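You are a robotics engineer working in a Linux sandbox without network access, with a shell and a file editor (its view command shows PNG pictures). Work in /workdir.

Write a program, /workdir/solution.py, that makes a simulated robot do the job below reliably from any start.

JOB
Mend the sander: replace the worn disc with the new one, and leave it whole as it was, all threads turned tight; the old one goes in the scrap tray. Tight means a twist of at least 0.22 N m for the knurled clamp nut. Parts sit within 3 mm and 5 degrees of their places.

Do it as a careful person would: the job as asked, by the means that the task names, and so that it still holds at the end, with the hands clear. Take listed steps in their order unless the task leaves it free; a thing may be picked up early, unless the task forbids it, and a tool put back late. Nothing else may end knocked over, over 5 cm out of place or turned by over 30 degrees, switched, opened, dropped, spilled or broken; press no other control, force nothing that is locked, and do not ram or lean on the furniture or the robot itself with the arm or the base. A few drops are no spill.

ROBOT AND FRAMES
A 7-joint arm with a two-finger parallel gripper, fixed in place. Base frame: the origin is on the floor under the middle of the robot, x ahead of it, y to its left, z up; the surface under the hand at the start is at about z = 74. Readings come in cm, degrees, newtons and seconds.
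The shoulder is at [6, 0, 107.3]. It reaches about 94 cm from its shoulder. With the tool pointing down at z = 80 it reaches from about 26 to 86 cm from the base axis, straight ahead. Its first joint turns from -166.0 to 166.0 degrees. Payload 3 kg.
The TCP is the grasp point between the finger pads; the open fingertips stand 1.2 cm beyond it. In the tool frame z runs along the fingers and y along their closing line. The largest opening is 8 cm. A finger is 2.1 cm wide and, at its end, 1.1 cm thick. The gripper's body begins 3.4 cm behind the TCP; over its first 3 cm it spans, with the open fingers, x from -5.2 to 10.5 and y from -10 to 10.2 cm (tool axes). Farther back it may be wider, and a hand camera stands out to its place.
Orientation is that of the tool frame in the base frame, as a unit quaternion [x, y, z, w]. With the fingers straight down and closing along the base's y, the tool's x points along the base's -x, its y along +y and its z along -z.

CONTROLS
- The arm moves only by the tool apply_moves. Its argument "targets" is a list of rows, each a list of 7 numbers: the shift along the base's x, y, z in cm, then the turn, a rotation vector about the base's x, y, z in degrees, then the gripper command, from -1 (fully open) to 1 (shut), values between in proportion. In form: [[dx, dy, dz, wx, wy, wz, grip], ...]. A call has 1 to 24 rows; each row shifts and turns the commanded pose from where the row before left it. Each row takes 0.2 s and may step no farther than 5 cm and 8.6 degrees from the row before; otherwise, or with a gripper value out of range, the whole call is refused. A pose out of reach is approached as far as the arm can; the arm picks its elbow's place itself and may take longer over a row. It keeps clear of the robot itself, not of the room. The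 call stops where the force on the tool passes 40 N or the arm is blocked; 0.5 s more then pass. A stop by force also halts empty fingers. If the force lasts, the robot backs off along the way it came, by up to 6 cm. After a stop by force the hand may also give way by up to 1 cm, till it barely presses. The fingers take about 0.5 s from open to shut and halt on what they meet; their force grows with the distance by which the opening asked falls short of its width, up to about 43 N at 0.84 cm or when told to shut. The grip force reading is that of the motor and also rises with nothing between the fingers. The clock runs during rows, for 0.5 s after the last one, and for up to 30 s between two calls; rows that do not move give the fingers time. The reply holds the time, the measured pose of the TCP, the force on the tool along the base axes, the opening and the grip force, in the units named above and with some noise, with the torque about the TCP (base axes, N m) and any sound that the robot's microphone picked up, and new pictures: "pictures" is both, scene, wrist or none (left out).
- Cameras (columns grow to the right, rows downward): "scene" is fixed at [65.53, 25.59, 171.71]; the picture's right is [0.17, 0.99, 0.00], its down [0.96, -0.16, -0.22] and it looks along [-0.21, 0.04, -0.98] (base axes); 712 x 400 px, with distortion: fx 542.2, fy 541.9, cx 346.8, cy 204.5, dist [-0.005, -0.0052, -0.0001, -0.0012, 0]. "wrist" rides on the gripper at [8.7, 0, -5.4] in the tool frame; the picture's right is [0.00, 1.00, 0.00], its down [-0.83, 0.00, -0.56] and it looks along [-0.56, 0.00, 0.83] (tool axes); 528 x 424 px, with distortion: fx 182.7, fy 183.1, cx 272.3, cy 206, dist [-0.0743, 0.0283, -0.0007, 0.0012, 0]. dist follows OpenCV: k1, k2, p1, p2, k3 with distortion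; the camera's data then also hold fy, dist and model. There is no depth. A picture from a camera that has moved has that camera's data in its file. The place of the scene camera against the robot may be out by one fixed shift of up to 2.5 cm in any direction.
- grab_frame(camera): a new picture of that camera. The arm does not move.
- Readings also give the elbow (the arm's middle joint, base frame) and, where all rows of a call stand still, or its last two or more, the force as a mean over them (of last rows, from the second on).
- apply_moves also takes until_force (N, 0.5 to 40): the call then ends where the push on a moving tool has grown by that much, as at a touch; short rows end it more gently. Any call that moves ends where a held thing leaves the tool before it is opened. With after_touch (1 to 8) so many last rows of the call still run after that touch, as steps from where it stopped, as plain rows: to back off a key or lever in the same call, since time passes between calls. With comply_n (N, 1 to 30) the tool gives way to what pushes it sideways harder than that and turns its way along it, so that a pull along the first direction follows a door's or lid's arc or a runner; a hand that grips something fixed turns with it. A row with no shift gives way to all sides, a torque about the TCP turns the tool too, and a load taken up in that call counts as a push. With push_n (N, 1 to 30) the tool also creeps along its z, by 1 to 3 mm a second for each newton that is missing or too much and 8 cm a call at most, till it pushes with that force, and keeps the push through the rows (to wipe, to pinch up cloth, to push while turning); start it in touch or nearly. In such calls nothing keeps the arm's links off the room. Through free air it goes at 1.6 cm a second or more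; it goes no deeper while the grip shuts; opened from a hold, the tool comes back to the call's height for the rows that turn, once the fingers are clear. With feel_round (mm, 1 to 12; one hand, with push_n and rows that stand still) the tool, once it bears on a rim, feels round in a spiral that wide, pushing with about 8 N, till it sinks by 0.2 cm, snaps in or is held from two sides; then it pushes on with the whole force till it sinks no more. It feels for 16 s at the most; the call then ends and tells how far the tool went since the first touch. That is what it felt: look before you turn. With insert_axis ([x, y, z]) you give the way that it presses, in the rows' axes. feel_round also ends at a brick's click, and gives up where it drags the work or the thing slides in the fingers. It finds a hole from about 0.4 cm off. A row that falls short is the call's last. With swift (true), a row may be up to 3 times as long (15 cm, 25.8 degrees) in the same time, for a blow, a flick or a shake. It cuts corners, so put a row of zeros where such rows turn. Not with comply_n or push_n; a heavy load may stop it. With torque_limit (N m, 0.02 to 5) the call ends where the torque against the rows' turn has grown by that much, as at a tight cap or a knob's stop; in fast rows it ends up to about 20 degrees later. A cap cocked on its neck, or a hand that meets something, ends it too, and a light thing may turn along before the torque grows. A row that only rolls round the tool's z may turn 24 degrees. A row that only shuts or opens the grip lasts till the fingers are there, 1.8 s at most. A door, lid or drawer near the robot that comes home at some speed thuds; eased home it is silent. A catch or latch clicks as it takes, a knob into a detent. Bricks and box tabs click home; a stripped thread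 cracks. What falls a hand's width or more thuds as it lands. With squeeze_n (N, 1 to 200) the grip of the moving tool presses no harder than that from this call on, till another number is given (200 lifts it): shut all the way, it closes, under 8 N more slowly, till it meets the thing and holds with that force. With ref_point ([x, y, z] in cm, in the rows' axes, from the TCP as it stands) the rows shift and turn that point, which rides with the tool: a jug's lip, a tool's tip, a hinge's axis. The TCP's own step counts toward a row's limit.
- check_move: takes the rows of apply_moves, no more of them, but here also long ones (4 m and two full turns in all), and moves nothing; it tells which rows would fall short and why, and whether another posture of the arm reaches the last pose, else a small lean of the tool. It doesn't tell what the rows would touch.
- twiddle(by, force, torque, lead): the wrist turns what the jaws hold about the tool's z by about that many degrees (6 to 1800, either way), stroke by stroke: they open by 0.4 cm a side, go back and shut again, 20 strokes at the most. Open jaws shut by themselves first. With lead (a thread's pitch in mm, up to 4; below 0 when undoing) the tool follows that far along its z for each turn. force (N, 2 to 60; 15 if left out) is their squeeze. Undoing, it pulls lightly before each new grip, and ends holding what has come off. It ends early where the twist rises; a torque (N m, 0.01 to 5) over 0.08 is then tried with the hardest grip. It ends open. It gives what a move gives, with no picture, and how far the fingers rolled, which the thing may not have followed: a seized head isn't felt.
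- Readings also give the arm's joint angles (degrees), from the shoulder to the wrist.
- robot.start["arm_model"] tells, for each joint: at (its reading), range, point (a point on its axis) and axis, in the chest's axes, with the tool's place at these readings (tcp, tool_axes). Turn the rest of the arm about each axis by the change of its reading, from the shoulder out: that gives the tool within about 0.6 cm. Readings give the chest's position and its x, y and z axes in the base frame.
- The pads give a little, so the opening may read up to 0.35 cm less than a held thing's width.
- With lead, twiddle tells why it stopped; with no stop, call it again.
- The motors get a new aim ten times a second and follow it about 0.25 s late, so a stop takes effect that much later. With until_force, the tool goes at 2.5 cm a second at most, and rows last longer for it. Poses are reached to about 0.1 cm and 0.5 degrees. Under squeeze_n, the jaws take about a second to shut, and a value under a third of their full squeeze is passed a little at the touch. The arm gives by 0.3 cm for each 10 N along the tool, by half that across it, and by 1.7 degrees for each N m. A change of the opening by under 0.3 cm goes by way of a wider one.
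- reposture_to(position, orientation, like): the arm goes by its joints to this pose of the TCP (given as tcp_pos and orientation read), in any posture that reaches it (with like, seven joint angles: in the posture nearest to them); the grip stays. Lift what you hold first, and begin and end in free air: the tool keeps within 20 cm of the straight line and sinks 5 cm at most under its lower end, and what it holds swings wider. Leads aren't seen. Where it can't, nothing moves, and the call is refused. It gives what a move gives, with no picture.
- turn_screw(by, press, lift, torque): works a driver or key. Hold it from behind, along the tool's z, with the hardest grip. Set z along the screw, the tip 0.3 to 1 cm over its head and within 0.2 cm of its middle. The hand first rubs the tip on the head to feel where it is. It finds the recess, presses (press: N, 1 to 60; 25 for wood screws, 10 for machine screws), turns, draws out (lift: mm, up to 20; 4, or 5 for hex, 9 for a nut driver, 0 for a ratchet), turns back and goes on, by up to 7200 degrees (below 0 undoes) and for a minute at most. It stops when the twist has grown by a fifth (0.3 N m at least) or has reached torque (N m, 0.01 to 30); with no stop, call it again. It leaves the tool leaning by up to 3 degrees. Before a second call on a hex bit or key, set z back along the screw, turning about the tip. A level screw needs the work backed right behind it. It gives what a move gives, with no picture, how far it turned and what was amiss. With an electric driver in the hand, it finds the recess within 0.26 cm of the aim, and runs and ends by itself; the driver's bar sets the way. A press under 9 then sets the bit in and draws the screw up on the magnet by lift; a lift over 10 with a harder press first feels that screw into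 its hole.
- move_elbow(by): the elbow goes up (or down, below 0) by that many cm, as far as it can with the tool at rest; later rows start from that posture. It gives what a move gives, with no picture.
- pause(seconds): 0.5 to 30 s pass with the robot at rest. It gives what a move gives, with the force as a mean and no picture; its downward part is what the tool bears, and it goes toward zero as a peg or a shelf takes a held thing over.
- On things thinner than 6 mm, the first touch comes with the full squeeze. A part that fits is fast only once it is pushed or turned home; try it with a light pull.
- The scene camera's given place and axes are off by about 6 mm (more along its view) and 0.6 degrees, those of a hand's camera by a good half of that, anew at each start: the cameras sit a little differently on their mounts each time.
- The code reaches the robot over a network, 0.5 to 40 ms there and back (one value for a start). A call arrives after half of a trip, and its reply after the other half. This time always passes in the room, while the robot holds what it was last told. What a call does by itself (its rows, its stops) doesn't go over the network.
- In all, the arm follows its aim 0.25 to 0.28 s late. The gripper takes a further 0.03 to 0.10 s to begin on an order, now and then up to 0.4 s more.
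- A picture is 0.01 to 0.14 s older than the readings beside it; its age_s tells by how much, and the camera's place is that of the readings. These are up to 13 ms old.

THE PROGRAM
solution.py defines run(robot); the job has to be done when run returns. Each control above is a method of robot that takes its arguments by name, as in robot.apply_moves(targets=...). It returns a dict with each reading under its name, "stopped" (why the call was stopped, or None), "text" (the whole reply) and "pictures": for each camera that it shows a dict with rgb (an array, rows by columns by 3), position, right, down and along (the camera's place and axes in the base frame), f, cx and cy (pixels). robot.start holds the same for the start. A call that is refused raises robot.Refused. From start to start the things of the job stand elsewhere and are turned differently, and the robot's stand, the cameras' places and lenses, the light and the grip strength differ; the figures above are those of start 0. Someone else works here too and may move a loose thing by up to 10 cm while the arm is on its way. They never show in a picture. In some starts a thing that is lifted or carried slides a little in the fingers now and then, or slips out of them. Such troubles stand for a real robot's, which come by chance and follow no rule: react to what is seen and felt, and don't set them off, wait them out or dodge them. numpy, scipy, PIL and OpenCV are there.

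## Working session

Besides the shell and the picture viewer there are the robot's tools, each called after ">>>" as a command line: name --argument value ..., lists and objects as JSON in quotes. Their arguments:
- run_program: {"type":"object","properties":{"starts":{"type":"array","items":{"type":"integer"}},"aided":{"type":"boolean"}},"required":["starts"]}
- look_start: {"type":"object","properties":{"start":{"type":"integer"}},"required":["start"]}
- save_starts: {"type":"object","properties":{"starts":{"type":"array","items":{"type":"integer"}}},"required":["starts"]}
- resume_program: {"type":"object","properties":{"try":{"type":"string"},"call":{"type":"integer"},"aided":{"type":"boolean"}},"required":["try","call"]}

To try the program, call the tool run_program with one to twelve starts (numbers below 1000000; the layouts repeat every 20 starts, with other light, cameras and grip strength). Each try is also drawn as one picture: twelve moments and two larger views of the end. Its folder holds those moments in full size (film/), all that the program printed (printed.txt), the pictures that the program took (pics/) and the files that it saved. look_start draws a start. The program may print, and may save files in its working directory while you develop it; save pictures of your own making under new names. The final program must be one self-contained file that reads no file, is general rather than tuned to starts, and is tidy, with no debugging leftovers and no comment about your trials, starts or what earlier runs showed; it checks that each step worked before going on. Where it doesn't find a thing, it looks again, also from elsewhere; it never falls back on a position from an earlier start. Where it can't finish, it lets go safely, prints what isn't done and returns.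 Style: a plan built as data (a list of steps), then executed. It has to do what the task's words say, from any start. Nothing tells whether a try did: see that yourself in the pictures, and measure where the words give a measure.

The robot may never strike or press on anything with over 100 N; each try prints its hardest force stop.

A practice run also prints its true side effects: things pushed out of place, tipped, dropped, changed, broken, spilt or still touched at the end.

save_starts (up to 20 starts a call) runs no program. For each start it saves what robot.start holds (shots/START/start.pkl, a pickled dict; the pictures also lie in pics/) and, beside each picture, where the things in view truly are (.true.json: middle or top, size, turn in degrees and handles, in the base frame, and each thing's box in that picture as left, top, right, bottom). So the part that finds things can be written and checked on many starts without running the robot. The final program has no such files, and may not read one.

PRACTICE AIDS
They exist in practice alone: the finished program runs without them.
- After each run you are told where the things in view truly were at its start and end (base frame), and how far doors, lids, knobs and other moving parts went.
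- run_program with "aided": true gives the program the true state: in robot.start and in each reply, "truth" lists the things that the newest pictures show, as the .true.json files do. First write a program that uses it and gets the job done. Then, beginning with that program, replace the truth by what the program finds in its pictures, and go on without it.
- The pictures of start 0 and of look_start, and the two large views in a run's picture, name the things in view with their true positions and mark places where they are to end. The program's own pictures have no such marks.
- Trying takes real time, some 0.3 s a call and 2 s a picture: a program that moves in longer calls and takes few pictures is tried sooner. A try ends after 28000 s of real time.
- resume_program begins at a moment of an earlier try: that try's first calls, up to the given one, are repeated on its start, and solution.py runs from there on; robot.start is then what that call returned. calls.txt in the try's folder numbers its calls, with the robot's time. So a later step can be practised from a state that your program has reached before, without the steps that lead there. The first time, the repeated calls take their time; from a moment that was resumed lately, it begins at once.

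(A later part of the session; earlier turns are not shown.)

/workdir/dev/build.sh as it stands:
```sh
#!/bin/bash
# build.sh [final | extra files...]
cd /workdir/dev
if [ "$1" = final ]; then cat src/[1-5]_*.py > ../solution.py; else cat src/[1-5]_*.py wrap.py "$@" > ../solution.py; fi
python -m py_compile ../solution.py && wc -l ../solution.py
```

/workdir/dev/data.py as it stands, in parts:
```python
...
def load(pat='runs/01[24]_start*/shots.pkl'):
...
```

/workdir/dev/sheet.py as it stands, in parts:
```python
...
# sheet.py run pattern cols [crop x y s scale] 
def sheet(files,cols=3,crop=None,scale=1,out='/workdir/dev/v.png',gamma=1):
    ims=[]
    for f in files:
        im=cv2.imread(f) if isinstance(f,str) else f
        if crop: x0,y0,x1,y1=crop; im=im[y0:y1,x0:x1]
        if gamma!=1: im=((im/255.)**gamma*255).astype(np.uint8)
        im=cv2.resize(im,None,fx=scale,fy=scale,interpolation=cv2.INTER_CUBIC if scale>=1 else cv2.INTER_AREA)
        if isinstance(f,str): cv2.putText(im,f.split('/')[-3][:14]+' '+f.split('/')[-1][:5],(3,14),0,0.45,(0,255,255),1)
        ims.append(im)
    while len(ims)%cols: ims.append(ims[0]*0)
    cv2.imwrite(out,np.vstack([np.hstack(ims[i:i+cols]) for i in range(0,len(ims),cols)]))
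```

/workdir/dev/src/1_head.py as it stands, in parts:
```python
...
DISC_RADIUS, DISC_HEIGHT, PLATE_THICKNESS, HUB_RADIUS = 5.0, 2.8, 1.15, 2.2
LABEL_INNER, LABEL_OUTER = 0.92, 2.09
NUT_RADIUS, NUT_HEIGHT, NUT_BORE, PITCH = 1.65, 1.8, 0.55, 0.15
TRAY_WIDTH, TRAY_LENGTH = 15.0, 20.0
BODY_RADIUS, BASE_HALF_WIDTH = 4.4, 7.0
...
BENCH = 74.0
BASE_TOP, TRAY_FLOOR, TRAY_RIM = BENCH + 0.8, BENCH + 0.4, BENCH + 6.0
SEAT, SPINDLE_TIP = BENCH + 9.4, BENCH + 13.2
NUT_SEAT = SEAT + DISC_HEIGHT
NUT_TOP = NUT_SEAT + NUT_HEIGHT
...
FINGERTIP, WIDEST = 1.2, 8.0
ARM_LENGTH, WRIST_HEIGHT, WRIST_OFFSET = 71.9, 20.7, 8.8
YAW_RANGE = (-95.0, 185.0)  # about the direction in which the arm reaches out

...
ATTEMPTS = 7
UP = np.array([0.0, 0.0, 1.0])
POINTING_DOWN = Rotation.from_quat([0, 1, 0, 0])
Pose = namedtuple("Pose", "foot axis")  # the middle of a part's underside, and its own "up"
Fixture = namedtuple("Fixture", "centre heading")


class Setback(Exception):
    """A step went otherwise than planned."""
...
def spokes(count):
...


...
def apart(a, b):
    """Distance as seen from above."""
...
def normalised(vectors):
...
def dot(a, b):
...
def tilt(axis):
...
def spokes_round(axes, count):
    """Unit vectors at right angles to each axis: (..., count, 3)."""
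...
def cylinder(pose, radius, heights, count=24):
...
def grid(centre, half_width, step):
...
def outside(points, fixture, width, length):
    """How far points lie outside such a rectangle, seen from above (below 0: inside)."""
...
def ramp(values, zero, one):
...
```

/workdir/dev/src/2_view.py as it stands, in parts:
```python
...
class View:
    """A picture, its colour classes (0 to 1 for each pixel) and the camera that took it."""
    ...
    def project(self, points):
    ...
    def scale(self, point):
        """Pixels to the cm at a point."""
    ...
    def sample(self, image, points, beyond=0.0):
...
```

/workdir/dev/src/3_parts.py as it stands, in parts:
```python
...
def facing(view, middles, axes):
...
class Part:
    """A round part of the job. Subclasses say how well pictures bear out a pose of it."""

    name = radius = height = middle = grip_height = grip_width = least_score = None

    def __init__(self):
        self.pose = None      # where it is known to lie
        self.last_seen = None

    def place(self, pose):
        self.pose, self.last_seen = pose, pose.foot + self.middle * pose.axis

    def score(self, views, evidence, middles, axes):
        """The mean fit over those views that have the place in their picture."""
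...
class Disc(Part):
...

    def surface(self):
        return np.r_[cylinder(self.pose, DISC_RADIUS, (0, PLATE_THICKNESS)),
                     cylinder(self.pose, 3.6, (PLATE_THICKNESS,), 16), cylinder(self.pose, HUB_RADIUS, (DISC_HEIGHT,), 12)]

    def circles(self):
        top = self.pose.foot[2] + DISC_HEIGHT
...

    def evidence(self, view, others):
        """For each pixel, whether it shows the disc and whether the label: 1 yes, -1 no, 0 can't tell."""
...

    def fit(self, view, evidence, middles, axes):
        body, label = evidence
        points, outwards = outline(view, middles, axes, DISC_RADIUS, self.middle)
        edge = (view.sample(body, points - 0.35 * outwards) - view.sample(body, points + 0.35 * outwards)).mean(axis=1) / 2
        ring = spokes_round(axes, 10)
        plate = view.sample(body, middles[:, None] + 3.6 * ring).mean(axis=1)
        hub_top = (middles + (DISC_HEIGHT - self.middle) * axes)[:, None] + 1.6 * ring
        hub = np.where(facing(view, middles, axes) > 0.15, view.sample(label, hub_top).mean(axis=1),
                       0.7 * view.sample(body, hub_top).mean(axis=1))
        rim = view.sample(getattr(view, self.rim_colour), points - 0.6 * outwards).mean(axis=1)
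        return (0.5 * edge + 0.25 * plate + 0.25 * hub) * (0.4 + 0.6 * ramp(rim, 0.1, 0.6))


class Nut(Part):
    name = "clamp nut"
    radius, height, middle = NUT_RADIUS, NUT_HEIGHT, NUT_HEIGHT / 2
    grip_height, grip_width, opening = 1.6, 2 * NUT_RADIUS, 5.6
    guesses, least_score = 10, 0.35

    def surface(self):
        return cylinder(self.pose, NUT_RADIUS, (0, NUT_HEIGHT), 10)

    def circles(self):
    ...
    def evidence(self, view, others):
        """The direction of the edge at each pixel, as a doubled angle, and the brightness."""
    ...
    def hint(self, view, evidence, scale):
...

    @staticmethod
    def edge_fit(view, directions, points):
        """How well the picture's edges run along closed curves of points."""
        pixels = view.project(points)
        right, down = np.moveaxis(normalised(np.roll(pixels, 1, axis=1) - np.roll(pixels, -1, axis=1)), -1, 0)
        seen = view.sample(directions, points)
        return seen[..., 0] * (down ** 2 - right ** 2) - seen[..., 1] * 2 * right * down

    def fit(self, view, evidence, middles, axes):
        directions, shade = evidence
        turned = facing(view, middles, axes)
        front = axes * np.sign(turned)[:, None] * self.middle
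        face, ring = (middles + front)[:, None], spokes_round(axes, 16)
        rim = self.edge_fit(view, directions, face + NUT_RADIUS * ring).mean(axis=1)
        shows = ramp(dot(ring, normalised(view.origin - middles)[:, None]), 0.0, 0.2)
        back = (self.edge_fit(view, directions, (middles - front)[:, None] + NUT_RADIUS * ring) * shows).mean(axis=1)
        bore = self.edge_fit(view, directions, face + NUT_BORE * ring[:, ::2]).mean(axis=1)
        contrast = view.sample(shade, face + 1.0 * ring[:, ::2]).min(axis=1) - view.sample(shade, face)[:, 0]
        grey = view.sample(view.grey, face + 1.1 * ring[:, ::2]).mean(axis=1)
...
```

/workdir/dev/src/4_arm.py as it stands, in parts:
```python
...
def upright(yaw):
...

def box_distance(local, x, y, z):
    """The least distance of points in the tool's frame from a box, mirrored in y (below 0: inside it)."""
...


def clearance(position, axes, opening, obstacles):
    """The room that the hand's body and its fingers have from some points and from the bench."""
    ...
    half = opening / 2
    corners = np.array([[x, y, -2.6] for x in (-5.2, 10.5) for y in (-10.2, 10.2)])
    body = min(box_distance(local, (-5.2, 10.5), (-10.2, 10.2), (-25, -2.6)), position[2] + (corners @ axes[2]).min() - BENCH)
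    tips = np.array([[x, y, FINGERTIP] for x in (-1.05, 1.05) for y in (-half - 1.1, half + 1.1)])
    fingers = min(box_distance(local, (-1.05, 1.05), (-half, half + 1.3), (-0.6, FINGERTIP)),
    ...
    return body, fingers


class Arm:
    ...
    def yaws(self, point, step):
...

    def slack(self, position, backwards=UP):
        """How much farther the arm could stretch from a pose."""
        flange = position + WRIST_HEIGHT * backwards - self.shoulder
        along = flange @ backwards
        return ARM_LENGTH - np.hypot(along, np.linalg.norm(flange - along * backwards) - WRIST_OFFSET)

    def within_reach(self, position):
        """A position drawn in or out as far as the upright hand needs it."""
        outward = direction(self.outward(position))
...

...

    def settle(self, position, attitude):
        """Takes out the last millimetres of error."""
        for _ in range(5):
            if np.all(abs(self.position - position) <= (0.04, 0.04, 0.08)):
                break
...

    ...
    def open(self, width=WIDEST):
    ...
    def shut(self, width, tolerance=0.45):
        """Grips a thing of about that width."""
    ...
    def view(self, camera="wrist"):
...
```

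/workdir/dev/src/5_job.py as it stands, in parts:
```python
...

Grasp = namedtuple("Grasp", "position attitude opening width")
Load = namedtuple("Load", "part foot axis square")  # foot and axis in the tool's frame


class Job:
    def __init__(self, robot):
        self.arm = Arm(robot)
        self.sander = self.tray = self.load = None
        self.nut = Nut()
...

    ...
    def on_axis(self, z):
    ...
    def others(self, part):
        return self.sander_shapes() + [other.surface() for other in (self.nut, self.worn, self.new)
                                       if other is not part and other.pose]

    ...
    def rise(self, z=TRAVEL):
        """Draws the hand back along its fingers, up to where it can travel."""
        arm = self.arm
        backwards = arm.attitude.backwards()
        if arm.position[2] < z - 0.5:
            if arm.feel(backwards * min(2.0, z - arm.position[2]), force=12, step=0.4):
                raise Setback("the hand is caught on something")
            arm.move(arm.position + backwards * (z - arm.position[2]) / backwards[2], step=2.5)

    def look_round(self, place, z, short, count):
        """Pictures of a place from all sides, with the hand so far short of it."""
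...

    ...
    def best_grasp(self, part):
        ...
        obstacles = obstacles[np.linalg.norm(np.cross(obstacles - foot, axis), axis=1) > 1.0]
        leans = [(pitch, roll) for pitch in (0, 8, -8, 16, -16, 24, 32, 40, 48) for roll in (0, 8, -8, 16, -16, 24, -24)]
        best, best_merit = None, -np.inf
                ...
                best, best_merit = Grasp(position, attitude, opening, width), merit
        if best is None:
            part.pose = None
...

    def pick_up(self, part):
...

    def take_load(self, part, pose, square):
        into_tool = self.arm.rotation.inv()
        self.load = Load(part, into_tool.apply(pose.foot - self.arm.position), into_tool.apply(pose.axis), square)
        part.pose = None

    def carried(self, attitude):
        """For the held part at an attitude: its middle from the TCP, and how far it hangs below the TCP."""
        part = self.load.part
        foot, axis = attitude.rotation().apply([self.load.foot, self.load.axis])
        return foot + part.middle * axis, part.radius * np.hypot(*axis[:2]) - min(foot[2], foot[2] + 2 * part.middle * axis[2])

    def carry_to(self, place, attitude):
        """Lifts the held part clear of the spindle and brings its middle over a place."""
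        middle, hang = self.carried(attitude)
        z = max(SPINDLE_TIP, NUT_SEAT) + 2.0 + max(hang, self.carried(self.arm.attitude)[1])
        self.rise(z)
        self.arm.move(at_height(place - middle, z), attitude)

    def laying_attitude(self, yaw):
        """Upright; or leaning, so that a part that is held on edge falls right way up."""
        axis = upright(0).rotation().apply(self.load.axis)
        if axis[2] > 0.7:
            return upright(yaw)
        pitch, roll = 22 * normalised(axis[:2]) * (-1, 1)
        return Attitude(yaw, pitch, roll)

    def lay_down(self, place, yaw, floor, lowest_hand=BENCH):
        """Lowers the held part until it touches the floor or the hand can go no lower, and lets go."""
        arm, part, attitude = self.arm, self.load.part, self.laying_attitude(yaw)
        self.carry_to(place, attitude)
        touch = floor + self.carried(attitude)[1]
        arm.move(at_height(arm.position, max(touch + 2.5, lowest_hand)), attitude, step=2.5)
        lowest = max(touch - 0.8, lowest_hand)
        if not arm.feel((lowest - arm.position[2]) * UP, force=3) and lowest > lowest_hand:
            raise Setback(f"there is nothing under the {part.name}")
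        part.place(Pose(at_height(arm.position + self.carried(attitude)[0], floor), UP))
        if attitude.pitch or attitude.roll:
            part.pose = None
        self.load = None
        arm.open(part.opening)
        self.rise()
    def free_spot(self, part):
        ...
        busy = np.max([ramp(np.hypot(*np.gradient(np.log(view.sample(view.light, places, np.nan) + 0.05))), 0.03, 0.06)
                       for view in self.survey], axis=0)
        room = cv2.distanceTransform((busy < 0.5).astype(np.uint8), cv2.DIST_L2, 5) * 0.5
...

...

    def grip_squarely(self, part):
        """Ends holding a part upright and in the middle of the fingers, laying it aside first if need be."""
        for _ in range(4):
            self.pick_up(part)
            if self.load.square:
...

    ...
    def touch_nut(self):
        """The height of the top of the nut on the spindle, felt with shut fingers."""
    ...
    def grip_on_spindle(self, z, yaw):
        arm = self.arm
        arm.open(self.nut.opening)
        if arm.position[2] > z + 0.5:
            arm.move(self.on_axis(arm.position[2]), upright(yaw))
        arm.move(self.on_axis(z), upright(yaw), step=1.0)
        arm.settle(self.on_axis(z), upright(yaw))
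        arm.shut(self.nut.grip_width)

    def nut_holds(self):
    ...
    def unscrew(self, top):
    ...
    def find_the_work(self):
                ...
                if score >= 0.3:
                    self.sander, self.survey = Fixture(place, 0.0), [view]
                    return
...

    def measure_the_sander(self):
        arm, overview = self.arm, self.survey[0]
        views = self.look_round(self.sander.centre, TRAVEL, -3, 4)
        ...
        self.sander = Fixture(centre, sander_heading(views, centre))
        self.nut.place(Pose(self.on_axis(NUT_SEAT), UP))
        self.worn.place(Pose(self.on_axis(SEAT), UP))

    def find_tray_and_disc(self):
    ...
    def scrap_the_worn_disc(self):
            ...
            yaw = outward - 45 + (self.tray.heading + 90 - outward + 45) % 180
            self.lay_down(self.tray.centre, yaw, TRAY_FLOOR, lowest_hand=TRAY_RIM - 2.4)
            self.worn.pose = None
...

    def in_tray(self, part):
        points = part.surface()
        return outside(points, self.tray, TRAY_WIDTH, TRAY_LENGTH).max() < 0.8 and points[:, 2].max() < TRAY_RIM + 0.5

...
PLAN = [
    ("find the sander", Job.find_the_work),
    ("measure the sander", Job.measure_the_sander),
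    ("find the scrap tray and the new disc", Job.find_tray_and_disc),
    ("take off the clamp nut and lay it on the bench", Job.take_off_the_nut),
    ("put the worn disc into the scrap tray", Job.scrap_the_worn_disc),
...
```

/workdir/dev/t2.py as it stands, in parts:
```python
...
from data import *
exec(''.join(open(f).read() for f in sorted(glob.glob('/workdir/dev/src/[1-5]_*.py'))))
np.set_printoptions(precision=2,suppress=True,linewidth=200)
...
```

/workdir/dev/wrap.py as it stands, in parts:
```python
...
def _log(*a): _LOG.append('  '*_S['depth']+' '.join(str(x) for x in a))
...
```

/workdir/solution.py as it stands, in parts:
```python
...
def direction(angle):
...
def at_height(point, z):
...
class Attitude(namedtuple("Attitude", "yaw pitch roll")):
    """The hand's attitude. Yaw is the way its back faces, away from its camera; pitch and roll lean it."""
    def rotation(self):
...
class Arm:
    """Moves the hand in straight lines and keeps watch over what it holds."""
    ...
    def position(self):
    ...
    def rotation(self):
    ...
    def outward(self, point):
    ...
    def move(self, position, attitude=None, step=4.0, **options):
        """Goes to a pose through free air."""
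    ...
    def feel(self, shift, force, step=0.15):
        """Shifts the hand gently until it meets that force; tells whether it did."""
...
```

```bash
cd /workdir; cat > dev/rec.py <<'E'
import sys,glob,json,time,pickle; sys.path.insert(0,'/workdir/dev')
exec(''.join(open(f).read() for f in sorted(glob.glob('/workdir/dev/src/[1-5]_*.py'))))
from sheet import sheet
np.set_printoptions(precision=2,suppress=True,linewidth=200)
def rec(d): return pickle.load(open('/workdir/runs/%s/rec.pkl'%d,'rb'))
def mk(x,mount=np.zeros(6),datum=0):
    return View(x['pic'],datum,mount,np.array(x['tcp'])+Rotation.from_quat(x['quat']).apply([1.05,0,1.2]))
def crop(v,p,half=4,size=300,pts=None,gamma=.7,text=''):
    uv=v.project(np.array(p,float)); s=half*v.scale(np.array(p,float)); k=size/2/s
    M=np.array([[k,0,size/2-uv[0]*k],[0,k,size/2-uv[1]*k]])
    im=cv2.warpAffine(v.picture['rgb'][...,::-1].copy(),M,(size,size),flags=cv2.INTER_CUBIC)
    im=((im/255.)**gamma*255).astype(np.uint8)
    if pts is not None:
        for q in (v.project(pts)-uv)*k+size/2: cv2.circle(im,(int(q[0]),int(q[1])),1,(0,255,255),-1)
    cv2.putText(im,text,(3,14),0,.5,(0,255,255),1)
    return im
def tr(truth,k):
    for t in (truth.values() if isinstance(truth,dict) else truth):
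        if t['name'][:4]==k and 'centre' in t: return np.array(t['centre'],float),t['tilt']
    return None,None
E
cat > /tmp/a.py <<'E'
exec(open('/workdir/dev/rec.py').read())
R=rec('015_start21'); m=R['searches'][0]['mount']; ims=[]
for x in R['shots']:
    if x['n'] in (207,209,230,232,236,238,276,278):
        ims.append(crop(mk(x,m),tr(x['truth'],'knur')[0],3.2,gamma=1,text=str(x['n'])))
ims=[cv2.normalize(i,None,0,255,cv2.NORM_MINMAX) for i in ims]
sheet(ims,cols=4)
E
python /tmp/a.py
```

```text
(no output)
```

View /workdir/dev/v.png

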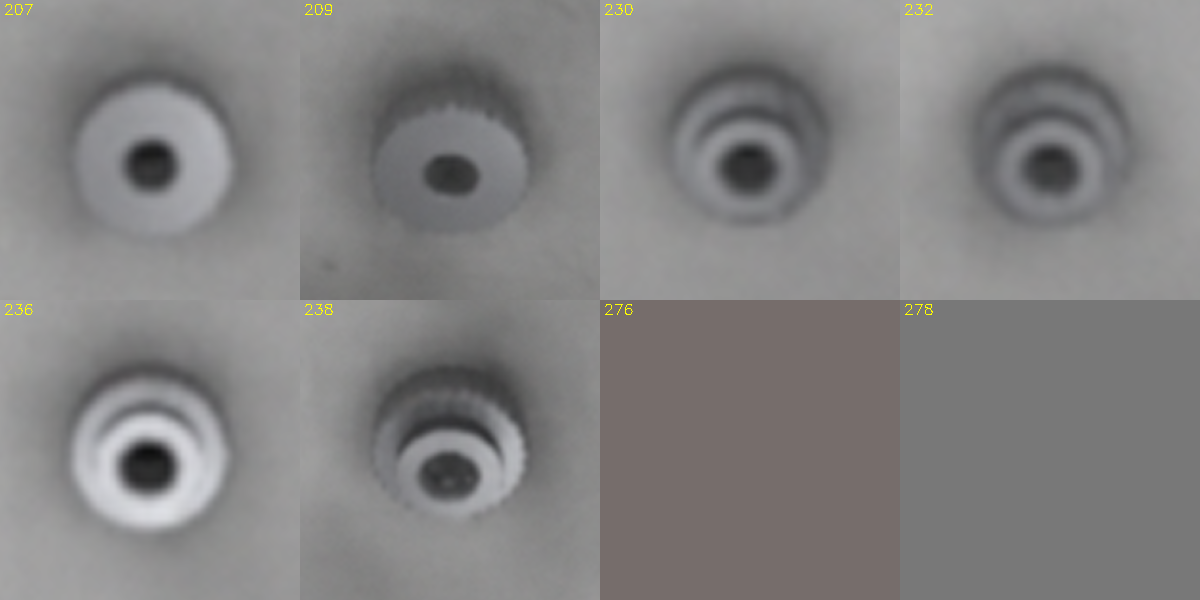

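```bash
cd /workdir; cat > /tmp/a.py <<'E'
exec(open('/workdir/dev/rec.py').read())
R=rec('015_start21'); m=R['searches'][0]['mount']
print([(x['n'],tr(x['truth'],'knur')[0] is not None) for x in R['shots'] if x['n']>265][:4])
V=[mk(x,m) for x in R['shots'] if 226<x['n']<=238]; n=Nut(); E=[n.evidence(v,[]) for v in V]
c=np.array([28.01,50.63,74.])
for r in np.arange(.5,1.85,.075):
    print('%.2f'%r,' '.join('%3d'%(100*np.mean([n.edge_fit(v,e[0],(c+z*UP+r*spokes(32))[None]).mean() for v,e in zip(V,E)])) for z in np.arange(0,2.1,.15)))
E
python /tmp/a.py
```

```text
[(276, False), (278, False), (316, True), (318, True)]
0.50  -5  -2   0   3   9  17  30  44  59  74  85  94  95  89  75
0.57  -8  -6   0   8  18  29  40  51  62  75  89  95  96  93  83
0.65  -8  -7   0  11  22  37  49  57  65  74  86  94  96  94  83
0.72  -7  -3   3  11  25  40  52  61  68  75  80  88  93  89  78
0.80  -4   2   9  15  25  38  50  62  71  76  77  77  78  73  67
0.87  -1   5  14  21  27  35  44  57  69  74  75  69  55  50  50
0.95   4   7  18  26  30  33  39  47  58  66  68  61  51  43  43
1.02  14  13  18  26  33  38  39  42  44  49  54  53  55  55  51
1.10  24  24  23  25  32  41  43  42  40  35  36  47  55  59  60
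1.17  31  33  33  30  29  37  42  44  41  35  31  37  47  55  60
1.25  33  37  38  38  36  33  34  37  39  39  36  32  38  47  53
1.32  30  37  42  46  46  42  34  30  32  37  40  39  36  40  43
1.40  30  38  45  51  53  51  43  36  33  37  43  46  44  40  38
1.47  38  39  44  50  53  53  51  49  46  46  49  51  51  46  38
1.55  47  46  44  46  49  52  55  58  60  59  55  53  52  47  40
1.62  56  56  52  46  46  49  54  61  65  64  60  54  48  43  39
1.70  62  62  60  56  49  48  53  59  63  62  59  53  44  38  36
1.77  65  64  63  63  62  60  59  59  56  54  52  49  43  38  34
1.85  66  66  67  70  72  72  68  62  56  50  46  44  43  40  35
```

```bash
cd /workdir; cat > dev/x1.py <<'E'
def run(robot):
    a=Arm(robot); p=np.array([42.,55,93])
    c=np.array([t['centre'] for t in robot.start['truth'] if t['name'][:4]=='worn'][0])
    p=at_height(c+24*direction(135.),93); out=a.outward(p); a.grip=1.
    for y,pi,ro in [(45,40,0),(45,50,0),(45,60,0),(45,70,0),(45+90,-20,0),(45+90,-30,0),(45+90,-40,0),(45,0,25),(45,0,35),(45,0,-35)]:
        at=Attitude(y,pi,ro)
        try:
            a.move(p,at); a.move(at_height(p,83),at); h=a.feel(-9*UP,2,step=.1); z=a.position[2]-74; ax=a.rotation.as_matrix()
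            print(pi,ro,h,'z %.2f'%z,'tip %.2f'%(1.2*-ax[2,2]+1.05*abs(ax[2,0])+1.1*abs(ax[2,1])),'model %.2f'%-(np.array([[x,y,-3.4] for x in (-5.2,10.5) for y in (-10.2,10.2)])@ax[2]).min(),np.round(a.reading['joint angles']))
            a.move(at_height(p,88),at)
        except Setback as e: print(pi,ro,e)
E
cat dev/src/[1-5]_*.py dev/x1.py > solution.py
```

```text
(no output)
```

>>> run_program --starts '[8]' --aided true

```text
start 8: the program ran to its end; ended at 197 s after 63 calls; force stops 0; side effects: none; picture: runs/016_start8/film.png
truly, at the start (base frame, cm): new disc middle [34.3, 37.5, 75.4], turned 35.0 degrees; knurled clamp nut middle [48.8, 29.0, 87.1], turned -45.0 degrees; worn disc middle [48.8, 29.0, 84.8], turned -45.0 degrees; scrap tray top [62.2, 14.1, 74.4], turned -45.0 degrees
truly, at the end (base frame, cm): new disc middle [34.3, 37.4, 75.4], turned 35.0 degrees; knurled clamp nut middle [48.8, 29.0, 87.1], turned -45.0 degrees; worn disc middle [48.8, 29.0, 84.8], turned -45.0 degrees; scrap tray top [62.2, 14.1, 74.4], turned -45.0 degrees
40 0 True z 1.60 tip 1.59 model 0.75 [38. 51. 23. 95. -9. 77. 19.]
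50 0 True z 1.59 tip 1.58 model 1.86 [40. 58. 22. 83. -7. 91. 18.]
60 0 True z 2.26 tip 1.51 model 2.84 [ 42.  66.  21.  69.  -4. 106.  18.]
70 0 True z 3.34 tip 1.40 model 3.75 [ 45.  76.  20.  52.  -2. 123.  19.]
-20 0 True z 1.48 tip 1.48 model 0.35 [ 20.  39.  34. 131.  -3.  14. -85.]
-30 0 True z 1.85 tip 1.57 model 2.37 [  10.   44.   42.  131.    8.   15. -100.]
-40 0 True z 3.66 tip 1.59 model 4.12 [  -1.   48.   50.  131.   15.   19. -110.]
0 25 True z 3.41 tip 1.55 model 1.23 [ 20.  36.  35. 132.  19.  17. -14.]
0 35 True z 5.11 tip 1.62 model 3.09 [ 11.  37.  42. 131.  33.  21. -29.]
0 -35 True z 2.92 tip 1.62 model 3.08 [ 52.  37.  18. 116. -53.  58.  63.]
```

```bash
cd /workdir/dev/src; python - <<'E'
import re
def sub(f,a,b,n=1):
    s=open(f).read(); assert a in s,(f,a); open(f,'w').write(s.replace(a,b))
def between(f,a,b,new):
    s=open(f).read(); i=s.index(a); j=s.index(b,i) if b else len(s); open(f,'w').write(s[:i]+new+s[j:])
sub('1_head.py','NUT_RADIUS, NUT_HEIGHT, NUT_BORE, PITCH = 1.65, 1.8, 0.55, 0.15\n','NUT_RADIUS, NUT_HEIGHT, NUT_BORE, LEAD = 1.65, 1.8, 0.57, 0.15\nCOLLAR_RADIUS, COLLAR_HEIGHT = 1.12, 0.65  # the narrow underside of the nut\n')
sub('1_head.py','YAW_RANGE =','PITCH_RANGE = (-24.0, 56.0)  # how far the hand can lean with its fingertips at the bench\nYAW_RANGE =')
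sub('1_head.py','Fixture = namedtuple("Fixture", "centre heading")\n','Fixture = namedtuple("Fixture", "centre heading")\nGrasp = namedtuple("Grasp", "position attitude opening width misfit")\n')
for f in('4_arm.py','5_job.py'):
    s=open(f).read(); open(f,'w').write(re.sub(r'PITCH\b','LEAD',s))
# parts
sub('3_parts.py','''    name = radius = height = middle = grip_height = grip_width = least_score = None

''','')
between('3_parts.py','    def surface(self):\n        return np.r_[cylinder(self.pose, DISC','    def circles','''    @staticmethod
    def surface(pose):
        return np.r_[cylinder(pose, DISC_RADIUS, (0, PLATE_THICKNESS)),
                     cylinder(pose, 3.6, (PLATE_THICKNESS,), 16), cylinder(pose, HUB_RADIUS, (DISC_HEIGHT,), 12)]

    def grasp(self, attitude, closing, backwards):
        """By the hub or, if the disc stands on edge, by the rim; None if neither suits the attitude."""
        foot, axis = self.pose
        skew = np.degrees(np.arcsin(min(abs(closing @ axis), 1)))
        if skew < 9 and backwards @ axis > 0.9:
            misfit = skew + 0.5 * np.degrees(np.arccos(min(backwards @ axis, 1)))
            return Grasp(foot + self.grip_height * axis, attitude, self.opening, self.grip_width, misfit)
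        if skew > 62:
            rim = foot + self.middle * axis + 4.0 * normalised(backwards - (backwards @ axis) * axis)
            return Grasp(rim, attitude, 4.0, PLATE_THICKNESS, 90 - skew)
        return None

''')
between('3_parts.py','    def surface(self):\n        return cylinder(self.pose, NUT','    def circles','''    @staticmethod
    def surface(pose):
        return np.r_[cylinder(pose, COLLAR_RADIUS, (0,), 8), cylinder(pose, NUT_RADIUS, (COLLAR_HEIGHT, NUT_HEIGHT), 12)]

    def grasp(self, attitude, closing, backwards):
        """Across the knurl; best from the side that lets the hand turn the nut farthest towards upright."""
        foot, axis = self.pose
        skew = np.degrees(np.arcsin(min(abs(closing @ axis), 1)))
        if skew > 9:
            return None
        knurl = foot + (COLLAR_HEIGHT + NUT_HEIGHT) / 2 * axis
        tips = FINGERTIP * backwards[2] + 1.05 * np.hypot(*backwards[:2]) + 3.0 * abs(closing[2])
        z = max(foot[2] + self.grip_height * (axis[2] > 0.9), knurl[2] + 0.35, self.surface(self.pose)[:, 2].min() + tips + 0.25)
        laid = righted(attitude.rotation().inv().apply(axis), attitude.yaw)
        left_over = tilt((laid.rotation() * attitude.rotation().inv()).apply(axis))
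        return Grasp(at_height(knurl, z), attitude, self.opening, self.grip_width, skew + 1.5 * max(left_over, 20))

''')
between('3_parts.py','    def fit(self, view, evidence, middles, axes):\n        directions',None,'''    def fit(self, view, evidence, middles, axes):
        directions, shade = evidence
        turned, ring = facing(view, middles, axes), spokes_round(axes, 16)
        top_shows = (turned > 0)[:, None, None]
        top, shoulder, foot = ((middles + (height - self.middle) * axes)[:, None] for height in (NUT_HEIGHT, COLLAR_HEIGHT, 0))
        near_side = ramp(dot(ring, normalised(view.origin - middles)[:, None]), 0.0, 0.2)
        front = self.edge_fit(view, directions, np.where(top_shows, top, shoulder) + NUT_RADIUS * ring).mean(axis=1)
        back = (self.edge_fit(view, directions, np.where(top_shows, shoulder, top) + NUT_RADIUS * ring) * near_side).mean(axis=1)
        face, few = np.where(top_shows, top, foot), ring[:, ::2]
        bore = self.edge_fit(view, directions, face + NUT_BORE * few).mean(axis=1)
        inner, outer = (view.sample(shade, face + radius * few) for radius in (0.9, 1.3))
        contrast = inner.min(axis=1) - view.sample(shade, face)[:, 0]
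        hole = ramp(abs(turned), 0.1, 0.4) * (0.2 * bore + 0.15 * ramp(contrast, 0.0, 0.2))
        stepped = ramp(abs(inner - outer).mean(axis=1), 0.02, 0.1)
        collar = self.edge_fit(view, directions, foot + COLLAR_RADIUS * ring)
        way_up = np.where(turned > 0, 0.6 * (1 - stepped), collar.mean(axis=1) * stepped)
        profile = 2 * (collar * near_side).mean(axis=1) * ramp(turned, 0.6, 0.4) * (turned > 0)
        grey = view.sample(view.grey, top + 1.1 * few).mean(axis=1)
        return (0.35 * front + 0.25 * back + hole + 0.25 * np.maximum(way_up, profile)) * (0.3 + 0.7 * grey)


''')
# arm
sub('4_arm.py','''def box_distance''','''def righted(axis, yaw):
    """The attitude in which to lay down a held part, whose axis is given in the tool's frame.

    The hand leans if the part is held on edge or upside down, so that it falls over towards upright.
    """
    x, y, z = POINTING_DOWN.apply(axis)
    if z > 0.85:
        return upright(yaw)
    if abs(y) > 0.6:
        return Attitude(yaw, 0.0, 22.0 * np.sign(y))
    return Attitude(yaw, np.clip(-np.degrees(np.arctan2(x, z)), *PITCH_RANGE), 0.0)


def body_depth(axes):
    """How far the hand's body reaches below the TCP, given the tool's axes."""
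    return -min(axes[2] @ (x, y, -3.4) for x in (-5.2, 10.5) for y in (-10.2, 10.2))


def box_distance''')
sub('4_arm.py','''    corners = np.array([[x, y, -2.6] for x in (-5.2, 10.5) for y in (-10.2, 10.2)])
    body = min(box_distance(local, (-5.2, 10.5), (-10.2, 10.2), (-25, -2.6)), position[2] + (corners @ axes[2]).min() - BENCH)
''','''    body = min(box_distance(local, (-5.2, 10.5), (-10.2, 10.2), (-25, -3.0)), 3 * (position[2] - body_depth(axes) - BENCH) + 2)
''')
between('4_arm.py','    def slack','    def within_reach','''    def slack(self, position, backwards=UP):
        """How much the arm has to spare at a pose: in length, and between its wrist and the bench."""
        flange = position + WRIST_HEIGHT * backwards
        to_shoulder = self.shoulder - flange
        wrist = flange + WRIST_OFFSET * normalised(to_shoulder - (to_shoulder @ backwards) * backwards)
        return min(ARM_LENGTH - np.linalg.norm(wrist - self.shoulder), wrist[2] - BENCH - 10)

''')
sub('4_arm.py','def settle(self, position, attitude):','def settle(self, position, attitude, tolerance=0.04):')
sub('4_arm.py','(0.04, 0.04, 0.08)','(tolerance, tolerance, 2 * tolerance)')
# job
sub('5_job.py','''Grasp = namedtuple("Grasp", "position attitude opening width")
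Load = namedtuple("Load", "part foot axis square")  # foot and axis in the tool's frame
''','''Load = namedtuple("Load", "part pose square")  # the pose is in the tool's frame
''')
sub('5_job.py','other.surface()','other.surface(other.pose)')
sub('5_job.py','points = part.surface()','points = part.surface(part.pose)')
between('5_job.py','        if arm.position[2] < z - 0.5:\n            if arm.feel','    def look_round','''        if arm.position[2] > z - 0.5:
            return
        for _ in range(4):
            if not arm.feel(backwards * min(3.0, z - arm.position[2]), force=15, step=0.4):
                return arm.move(arm.position + backwards * (z - arm.position[2]) / backwards[2], step=2.5)
        raise Setback("the hand is caught on something")

''')
between('5_job.py','        leans = [','        if best is None:','''        leans = [(pitch, roll) for pitch in np.arange(PITCH_RANGE[0], 49, 8) for roll in np.arange(-24, 25, 8)]
        best, best_merit = None, -np.inf
        for attitude in (Attitude(yaw, *lean) for yaw in self.arm.yaws(foot, 10) for lean in leans):
            axes = attitude.rotation().as_matrix()
            backwards = -axes[:, 2]
            grasp = part.grasp(attitude, axes[:, 1], backwards)
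            if grasp is None or min(self.arm.slack(grasp.position + way * backwards, backwards) for way in (0, 14)) < 1.5:
                continue
            body, fingers = clearance(grasp.position, axes, grasp.opening, obstacles)
            merit = (min(body, 2.5) + 3 * min(fingers, 0.25) - grasp.misfit / 8 - tilt(backwards) / 16
                     - abs(attitude.yaw - self.arm.outward(foot) - np.mean(YAW_RANGE)) / 300)
            if body > 0.2 and fingers > -0.2 and merit > best_merit:
                best, best_merit = grasp, merit
''')
between('5_job.py','    def take_load','    def grip_squarely','''    def take_load(self, part, pose, square):
        in_tool = self.arm.rotation.inv().apply([pose.foot - self.arm.position, pose.axis])
        self.load, part.pose = Load(part, Pose(*in_tool), square), None

    def carried(self, attitude):
        """For the held part at an attitude: its middle from the TCP, and how far it hangs below the TCP."""
        part, pose = self.load.part, Pose(*attitude.rotation().apply(self.load.pose))
        return pose.foot + part.middle * pose.axis, -part.surface(pose)[:, 2].min()

    def carry_to(self, place, attitude):
        """Lifts the held part clear of the spindle and brings its middle over a place."""
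        hang = max(max(self.carried(way)[1], body_depth(way.rotation().as_matrix())) for way in (attitude, self.arm.attitude))
        z = SPINDLE_TIP + 2.0 + hang
        self.rise(z)
        self.arm.move(at_height(place - self.carried(attitude)[0], z), attitude)

    def lay_down(self, place, yaw, floor, rim):
        """Lowers the held part until it touches the floor or the hand is down at the rim, and lets go."""
        arm, (part, pose, _) = self.arm, self.load
        attitude = righted(pose.axis, yaw)
        middle, hang = self.carried(attitude)
        hand_limit = rim + body_depth(attitude.rotation().as_matrix())
        self.carry_to(place, attitude)
        arm.move(at_height(place - middle, max(floor + hang + 2.5, hand_limit + 1)), attitude, step=2.5)
        lowest = max(floor + hang - 0.8, hand_limit)
        if not arm.feel((lowest - arm.position[2]) * UP, force=3) and lowest > hand_limit:
            raise Setback(f"there is nothing under the {part.name}")
        part.place(Pose(at_height(arm.position + middle, floor), UP))
        if attitude != upright(yaw):
            part.pose = None
        self.load = None
        arm.open(part.opening)
        self.rise()

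    def map_bare_bench(self, views):
        """Notes, for places round the sander, how far the bench is bare and unbroken about them."""
        places = grid(self.on_axis(BENCH), 40, 0.5)
        slopes = [np.hypot(*np.gradient(np.log(view.sample(view.light, places, np.nan) + 0.05))) for view in views]
        bare = np.sum([slope < 0.03 for slope in slopes], axis=0) > np.sum([slope >= 0.03 for slope in slopes], axis=0)
        room = cv2.distanceTransform(bare.astype(np.uint8), cv2.DIST_L2, 5) * 0.5
        labels = cv2.connectedComponents((room > 1.5).astype(np.uint8))[1]
        room[~np.isin(labels, labels[outside(places, self.sander, 2 * BASE_HALF_WIDTH, 2 * BASE_HALF_WIDTH) < 4])] = 0
        self.bare_bench = list(zip(places[::4, ::4].reshape(-1, 3), room[::4, ::4].ravel()))

    def free_spot(self):
        """A bare patch of the bench for the held part, in easy reach and with room for the hand: (place, yaw)."""
        arm, (part, pose, _) = self.arm, self.load
        obstacles = self.obstacles(part)
        leaning = righted(pose.axis, 0) != upright(0)
        best, best_merit = None, -np.inf
        for place, room in self.bare_bench:
            distance = apart(place, self.sander.centre)
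            room = min(room, apart(obstacles, place).min()) - part.radius
            if room < 1.0 or distance > 28 or arm.slack(place + 2 * UP) < 3 or apart(place, arm.shoulder) < 32:
                continue
            for yaw in arm.yaws(place, 20):
                attitude = righted(pose.axis, yaw)
                position = place + self.carried(attitude)[1] * UP
                ways = [attitude, Attitude(yaw, PITCH_RANGE[0], 0.0)] if leaning else [attitude]
                body = min(clearance(position + UP, way.rotation().as_matrix(), WIDEST, obstacles)[0] for way in ways)
                merit = min(room, 7) + min(body, 3) - distance / 3 - abs(yaw - arm.attitude.yaw) / 200
                if body > 1.5 and merit > best_merit and min(arm.slack(position, way.backwards()) for way in ways) > 2.5:
                    best, best_merit = (place, yaw), merit
        if best is None:
            raise Setback("there is no free spot on the bench")
        return best

    def lay_aside(self):
        self.lay_down(*self.free_spot(), floor=BENCH, rim=BENCH)

''')
sub('5_job.py','        for _ in range(4):\n            self.pick_up(part)','        for _ in range(6):\n            self.pick_up(part)')
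sub('5_job.py','TRAY_FLOOR, lowest_hand=TRAY_RIM - 2.4)','floor=TRAY_FLOOR, rim=TRAY_RIM + 1.0)')
sub('5_job.py','''        arm.settle(self.on_axis(z), upright(yaw))
        arm.shut(self.nut.grip_width)
''','''        arm.settle(self.on_axis(z), upright(yaw), tolerance=0.08)
        arm.shut(self.nut.grip_width)
''')
sub('5_job.py','''        self.nut.place(Pose(self.on_axis(NUT_SEAT), UP))
        self.worn.place(Pose(self.on_axis(SEAT), UP))
''','''        self.map_bare_bench(views)
        for turn in (45, -45):
            # The fixed nut draws the closing fingers on to its axis.
            self.grip_on_spindle(NUT_TOP - 0.3, arm.outward(centre) + turn)
            closing = direction(arm.attitude.yaw + 90)
            centre = centre + closing * (closing @ (arm.position - centre))
        self.sander = Fixture(centre, self.sander.heading)
        self.nut.place(Pose(self.on_axis(NUT_SEAT), UP))
        self.worn.place(Pose(self.on_axis(SEAT), UP))
''')
sub('5_job.py','''        arm = self.arm
        attitude = upright(arm.attitude.yaw)
        arm.grip = 1.0
        arm.move(self.on_axis(NUT_TOP + FINGERTIP + 2.0), attitude)
''','''        arm = self.arm
        attitude = upright(arm.attitude.yaw)
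        if arm.held_width:
            arm.open(self.nut.opening)
        self.rise(NUT_TOP + FINGERTIP + 2.0)
        arm.grip = 1.0
        arm.move(self.on_axis(NUT_TOP + FINGERTIP + 2.0), attitude)
''')
sub('5_job.py','''        arm.open(self.nut.opening)
        arm.move(self.on_axis(NUT_TOP + FINGERTIP + 2.0))
        if abs''','''        if abs''')
sub('5_job.py','self.sander = self.tray = self.load = None','self.survey = self.sander = self.tray = self.bare_bench = self.load = None')
sub('5_job.py','Fixture(place, 0.0), [view]','Fixture(place, 0.0), view')
s=open('5_job.py').read(); open('5_job.py','w').write(s.replace('self.survey[0]','self.survey'))
E
cat > /workdir/dev/x2.py <<'E'
_rng=np.random.default_rng()
def drops(job):
    if job.nut_on_thread: job.unscrew(job.touch_nut())
    while _S.setdefault('k',0)<5:
        if not job.load: job.grip_squarely(job.nut)
        _S['k']+=1
        p=job.sander.centre+_rng.uniform(3,14)*direction(job.sander.heading+_rng.uniform(90,270))
        job.carry_to(p,upright(job.arm.attitude.yaw)); job.arm.open(3.9); job.load=None; job.nut.last_seen=job.arm.position; _log('DROP',job.arm.position)
    job.grip_squarely(job.nut); job.lay_aside()
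PLAN[3:]=[('drop',drops)]; ATTEMPTS=4
E
/workdir/dev/build.sh x2.py
```

```text
1196 ../solution.py
```

>>> run_program --starts '[22,23,24,25]' --aided true

```text
start 22: the program ran to its end; ended at 483 s after 210 calls; force stops 0; side effects: head nut on the floor; head nut was dropped, not set down; picture: runs/017_start22/film.png
truly, at the start (base frame, cm): new disc middle [34.0, 50.3, 75.4], turned -169.0 degrees; knurled clamp nut middle [48.8, 43.1, 87.1], turned -45.0 degrees; worn disc middle [48.8, 43.1, 84.8], turned -45.0 degrees; scrap tray top [62.2, 28.3, 74.4], turned -45.0 degrees
truly, at the end (base frame, cm): new disc middle [33.8, 50.4, 75.4], turned -169.0 degrees; worn disc middle [48.8, 43.2, 84.8], turned -46.0 degrees; scrap tray top [62.2, 28.3, 74.4], turned -45.0 degrees; scrap tray middle [62.2, 28.3, 77.0], turned -45.0 degrees
While trying to drop: the clamp nut lies so that the hand cannot grip it.
While trying to drop: the clamp nut lies so that the hand cannot grip it.
While trying to drop: the clamp nut lies so that the hand cannot grip it.
While trying to drop: the clamp nut lies so that the hand cannot grip it.
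Not done: drop.

start 23: the program ran to its end; ended at 866 s after 378 calls; force stops 0; side effects: head nut was dropped, not set down; picture: runs/017_start23/film.png
truly, at the start (base frame, cm): new disc middle [38.6, 40.3, 75.4], turned 37.0 degrees; knurled clamp nut middle [48.8, 29.0, 87.1], turned -45.0 degrees; worn disc middle [48.8, 29.0, 84.8], turned -45.0 degrees; scrap tray top [62.2, 14.1, 74.4], turned -45.0 degrees; scrap tray middle [62.2, 14.1, 77.0], turned -45.0 degrees
truly, at the end (base frame, cm): new disc middle [34.5, 47.1, 75.4], turned 26.0 degrees; knurled clamp nut middle [30.9, 27.0, 74.9], turned 125.0 degrees; worn disc middle [48.8, 29.0, 84.8], turned -45.0 degrees; scrap tray top [62.2, 14.1, 74.4], turned -45.0 degrees; scrap tray middle [62.2, 14.1, 77.0], turned -45.0 degrees
While trying to drop: the arm fell short of its aim.
While freeing the hand: the arm fell short of its aim.
While trying to drop: the fingers did not close on it squarely.
Done: the new disc is on, the nut is tight and the worn disc is in the scrap tray.

start 24: the program ran to its end; ended at 722 s after 314 calls; force stops 0; side effects: head nut was dropped, not set down; picture: runs/017_start24/film.png
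truly, at the start (base frame, cm): new disc middle [18.9, 46.7, 75.4], turned -130.0 degrees; knurled clamp nut middle [38.2, 39.6, 87.1], turned -45.0 degrees; worn disc middle [38.2, 39.6, 84.8], turned -45.0 degrees; scrap tray top [51.6, 24.8, 74.4], turned -45.0 degrees; scrap tray middle [51.6, 24.8, 77.0], turned -45.0 degrees
truly, at the end (base frame, cm): new disc middle [18.9, 46.7, 75.4], turned -129.0 degrees; knurled clamp nut middle [54.1, 55.7, 74.9], turned 127.0 degrees; worn disc middle [38.2, 39.6, 84.8], turned -45.0 degrees; scrap tray top [51.6, 24.8, 74.4], turned -45.0 degrees; scrap tray middle [51.6, 24.8, 77.0], turned -45.0 degrees
Done: the new disc is on, the nut is tight and the worn disc is in the scrap tray.

start 25: the program ran to its end; ended at 889 s after 391 calls; force stops 0; side effects: head nut was dropped, not set down; picture: runs/017_start25/film.png
truly, at the start (base frame, cm): new disc middle [41.2, 59.4, 75.4], turned -133.0 degrees; knurled clamp nut middle [52.3, 39.6, 87.1], turned -45.0 degrees; worn disc middle [52.3, 39.6, 84.8], turned -45.0 degrees; scrap tray top [65.8, 24.7, 74.4], turned -45.0 degrees; scrap tray middle [65.8, 24.7, 77.0], turned -45.0 degrees
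truly, at the end (base frame, cm): new disc middle [41.2, 59.4, 75.4], turned -133.0 degrees; knurled clamp nut middle [38.3, 33.5, 74.9], turned -15.0 degrees; worn disc middle [52.4, 39.6, 84.8], turned -45.0 degrees; scrap tray top [65.8, 24.7, 74.4], turned -45.0 degrees; scrap tray middle [65.8, 24.7, 77.0], turned -45.0 degrees
While trying to drop: it slipped out of the fingers.
While trying to drop: the fingers did not close on it squarely.
Done: the new disc is on, the nut is tight and the worn disc is in the scrap tray.
```

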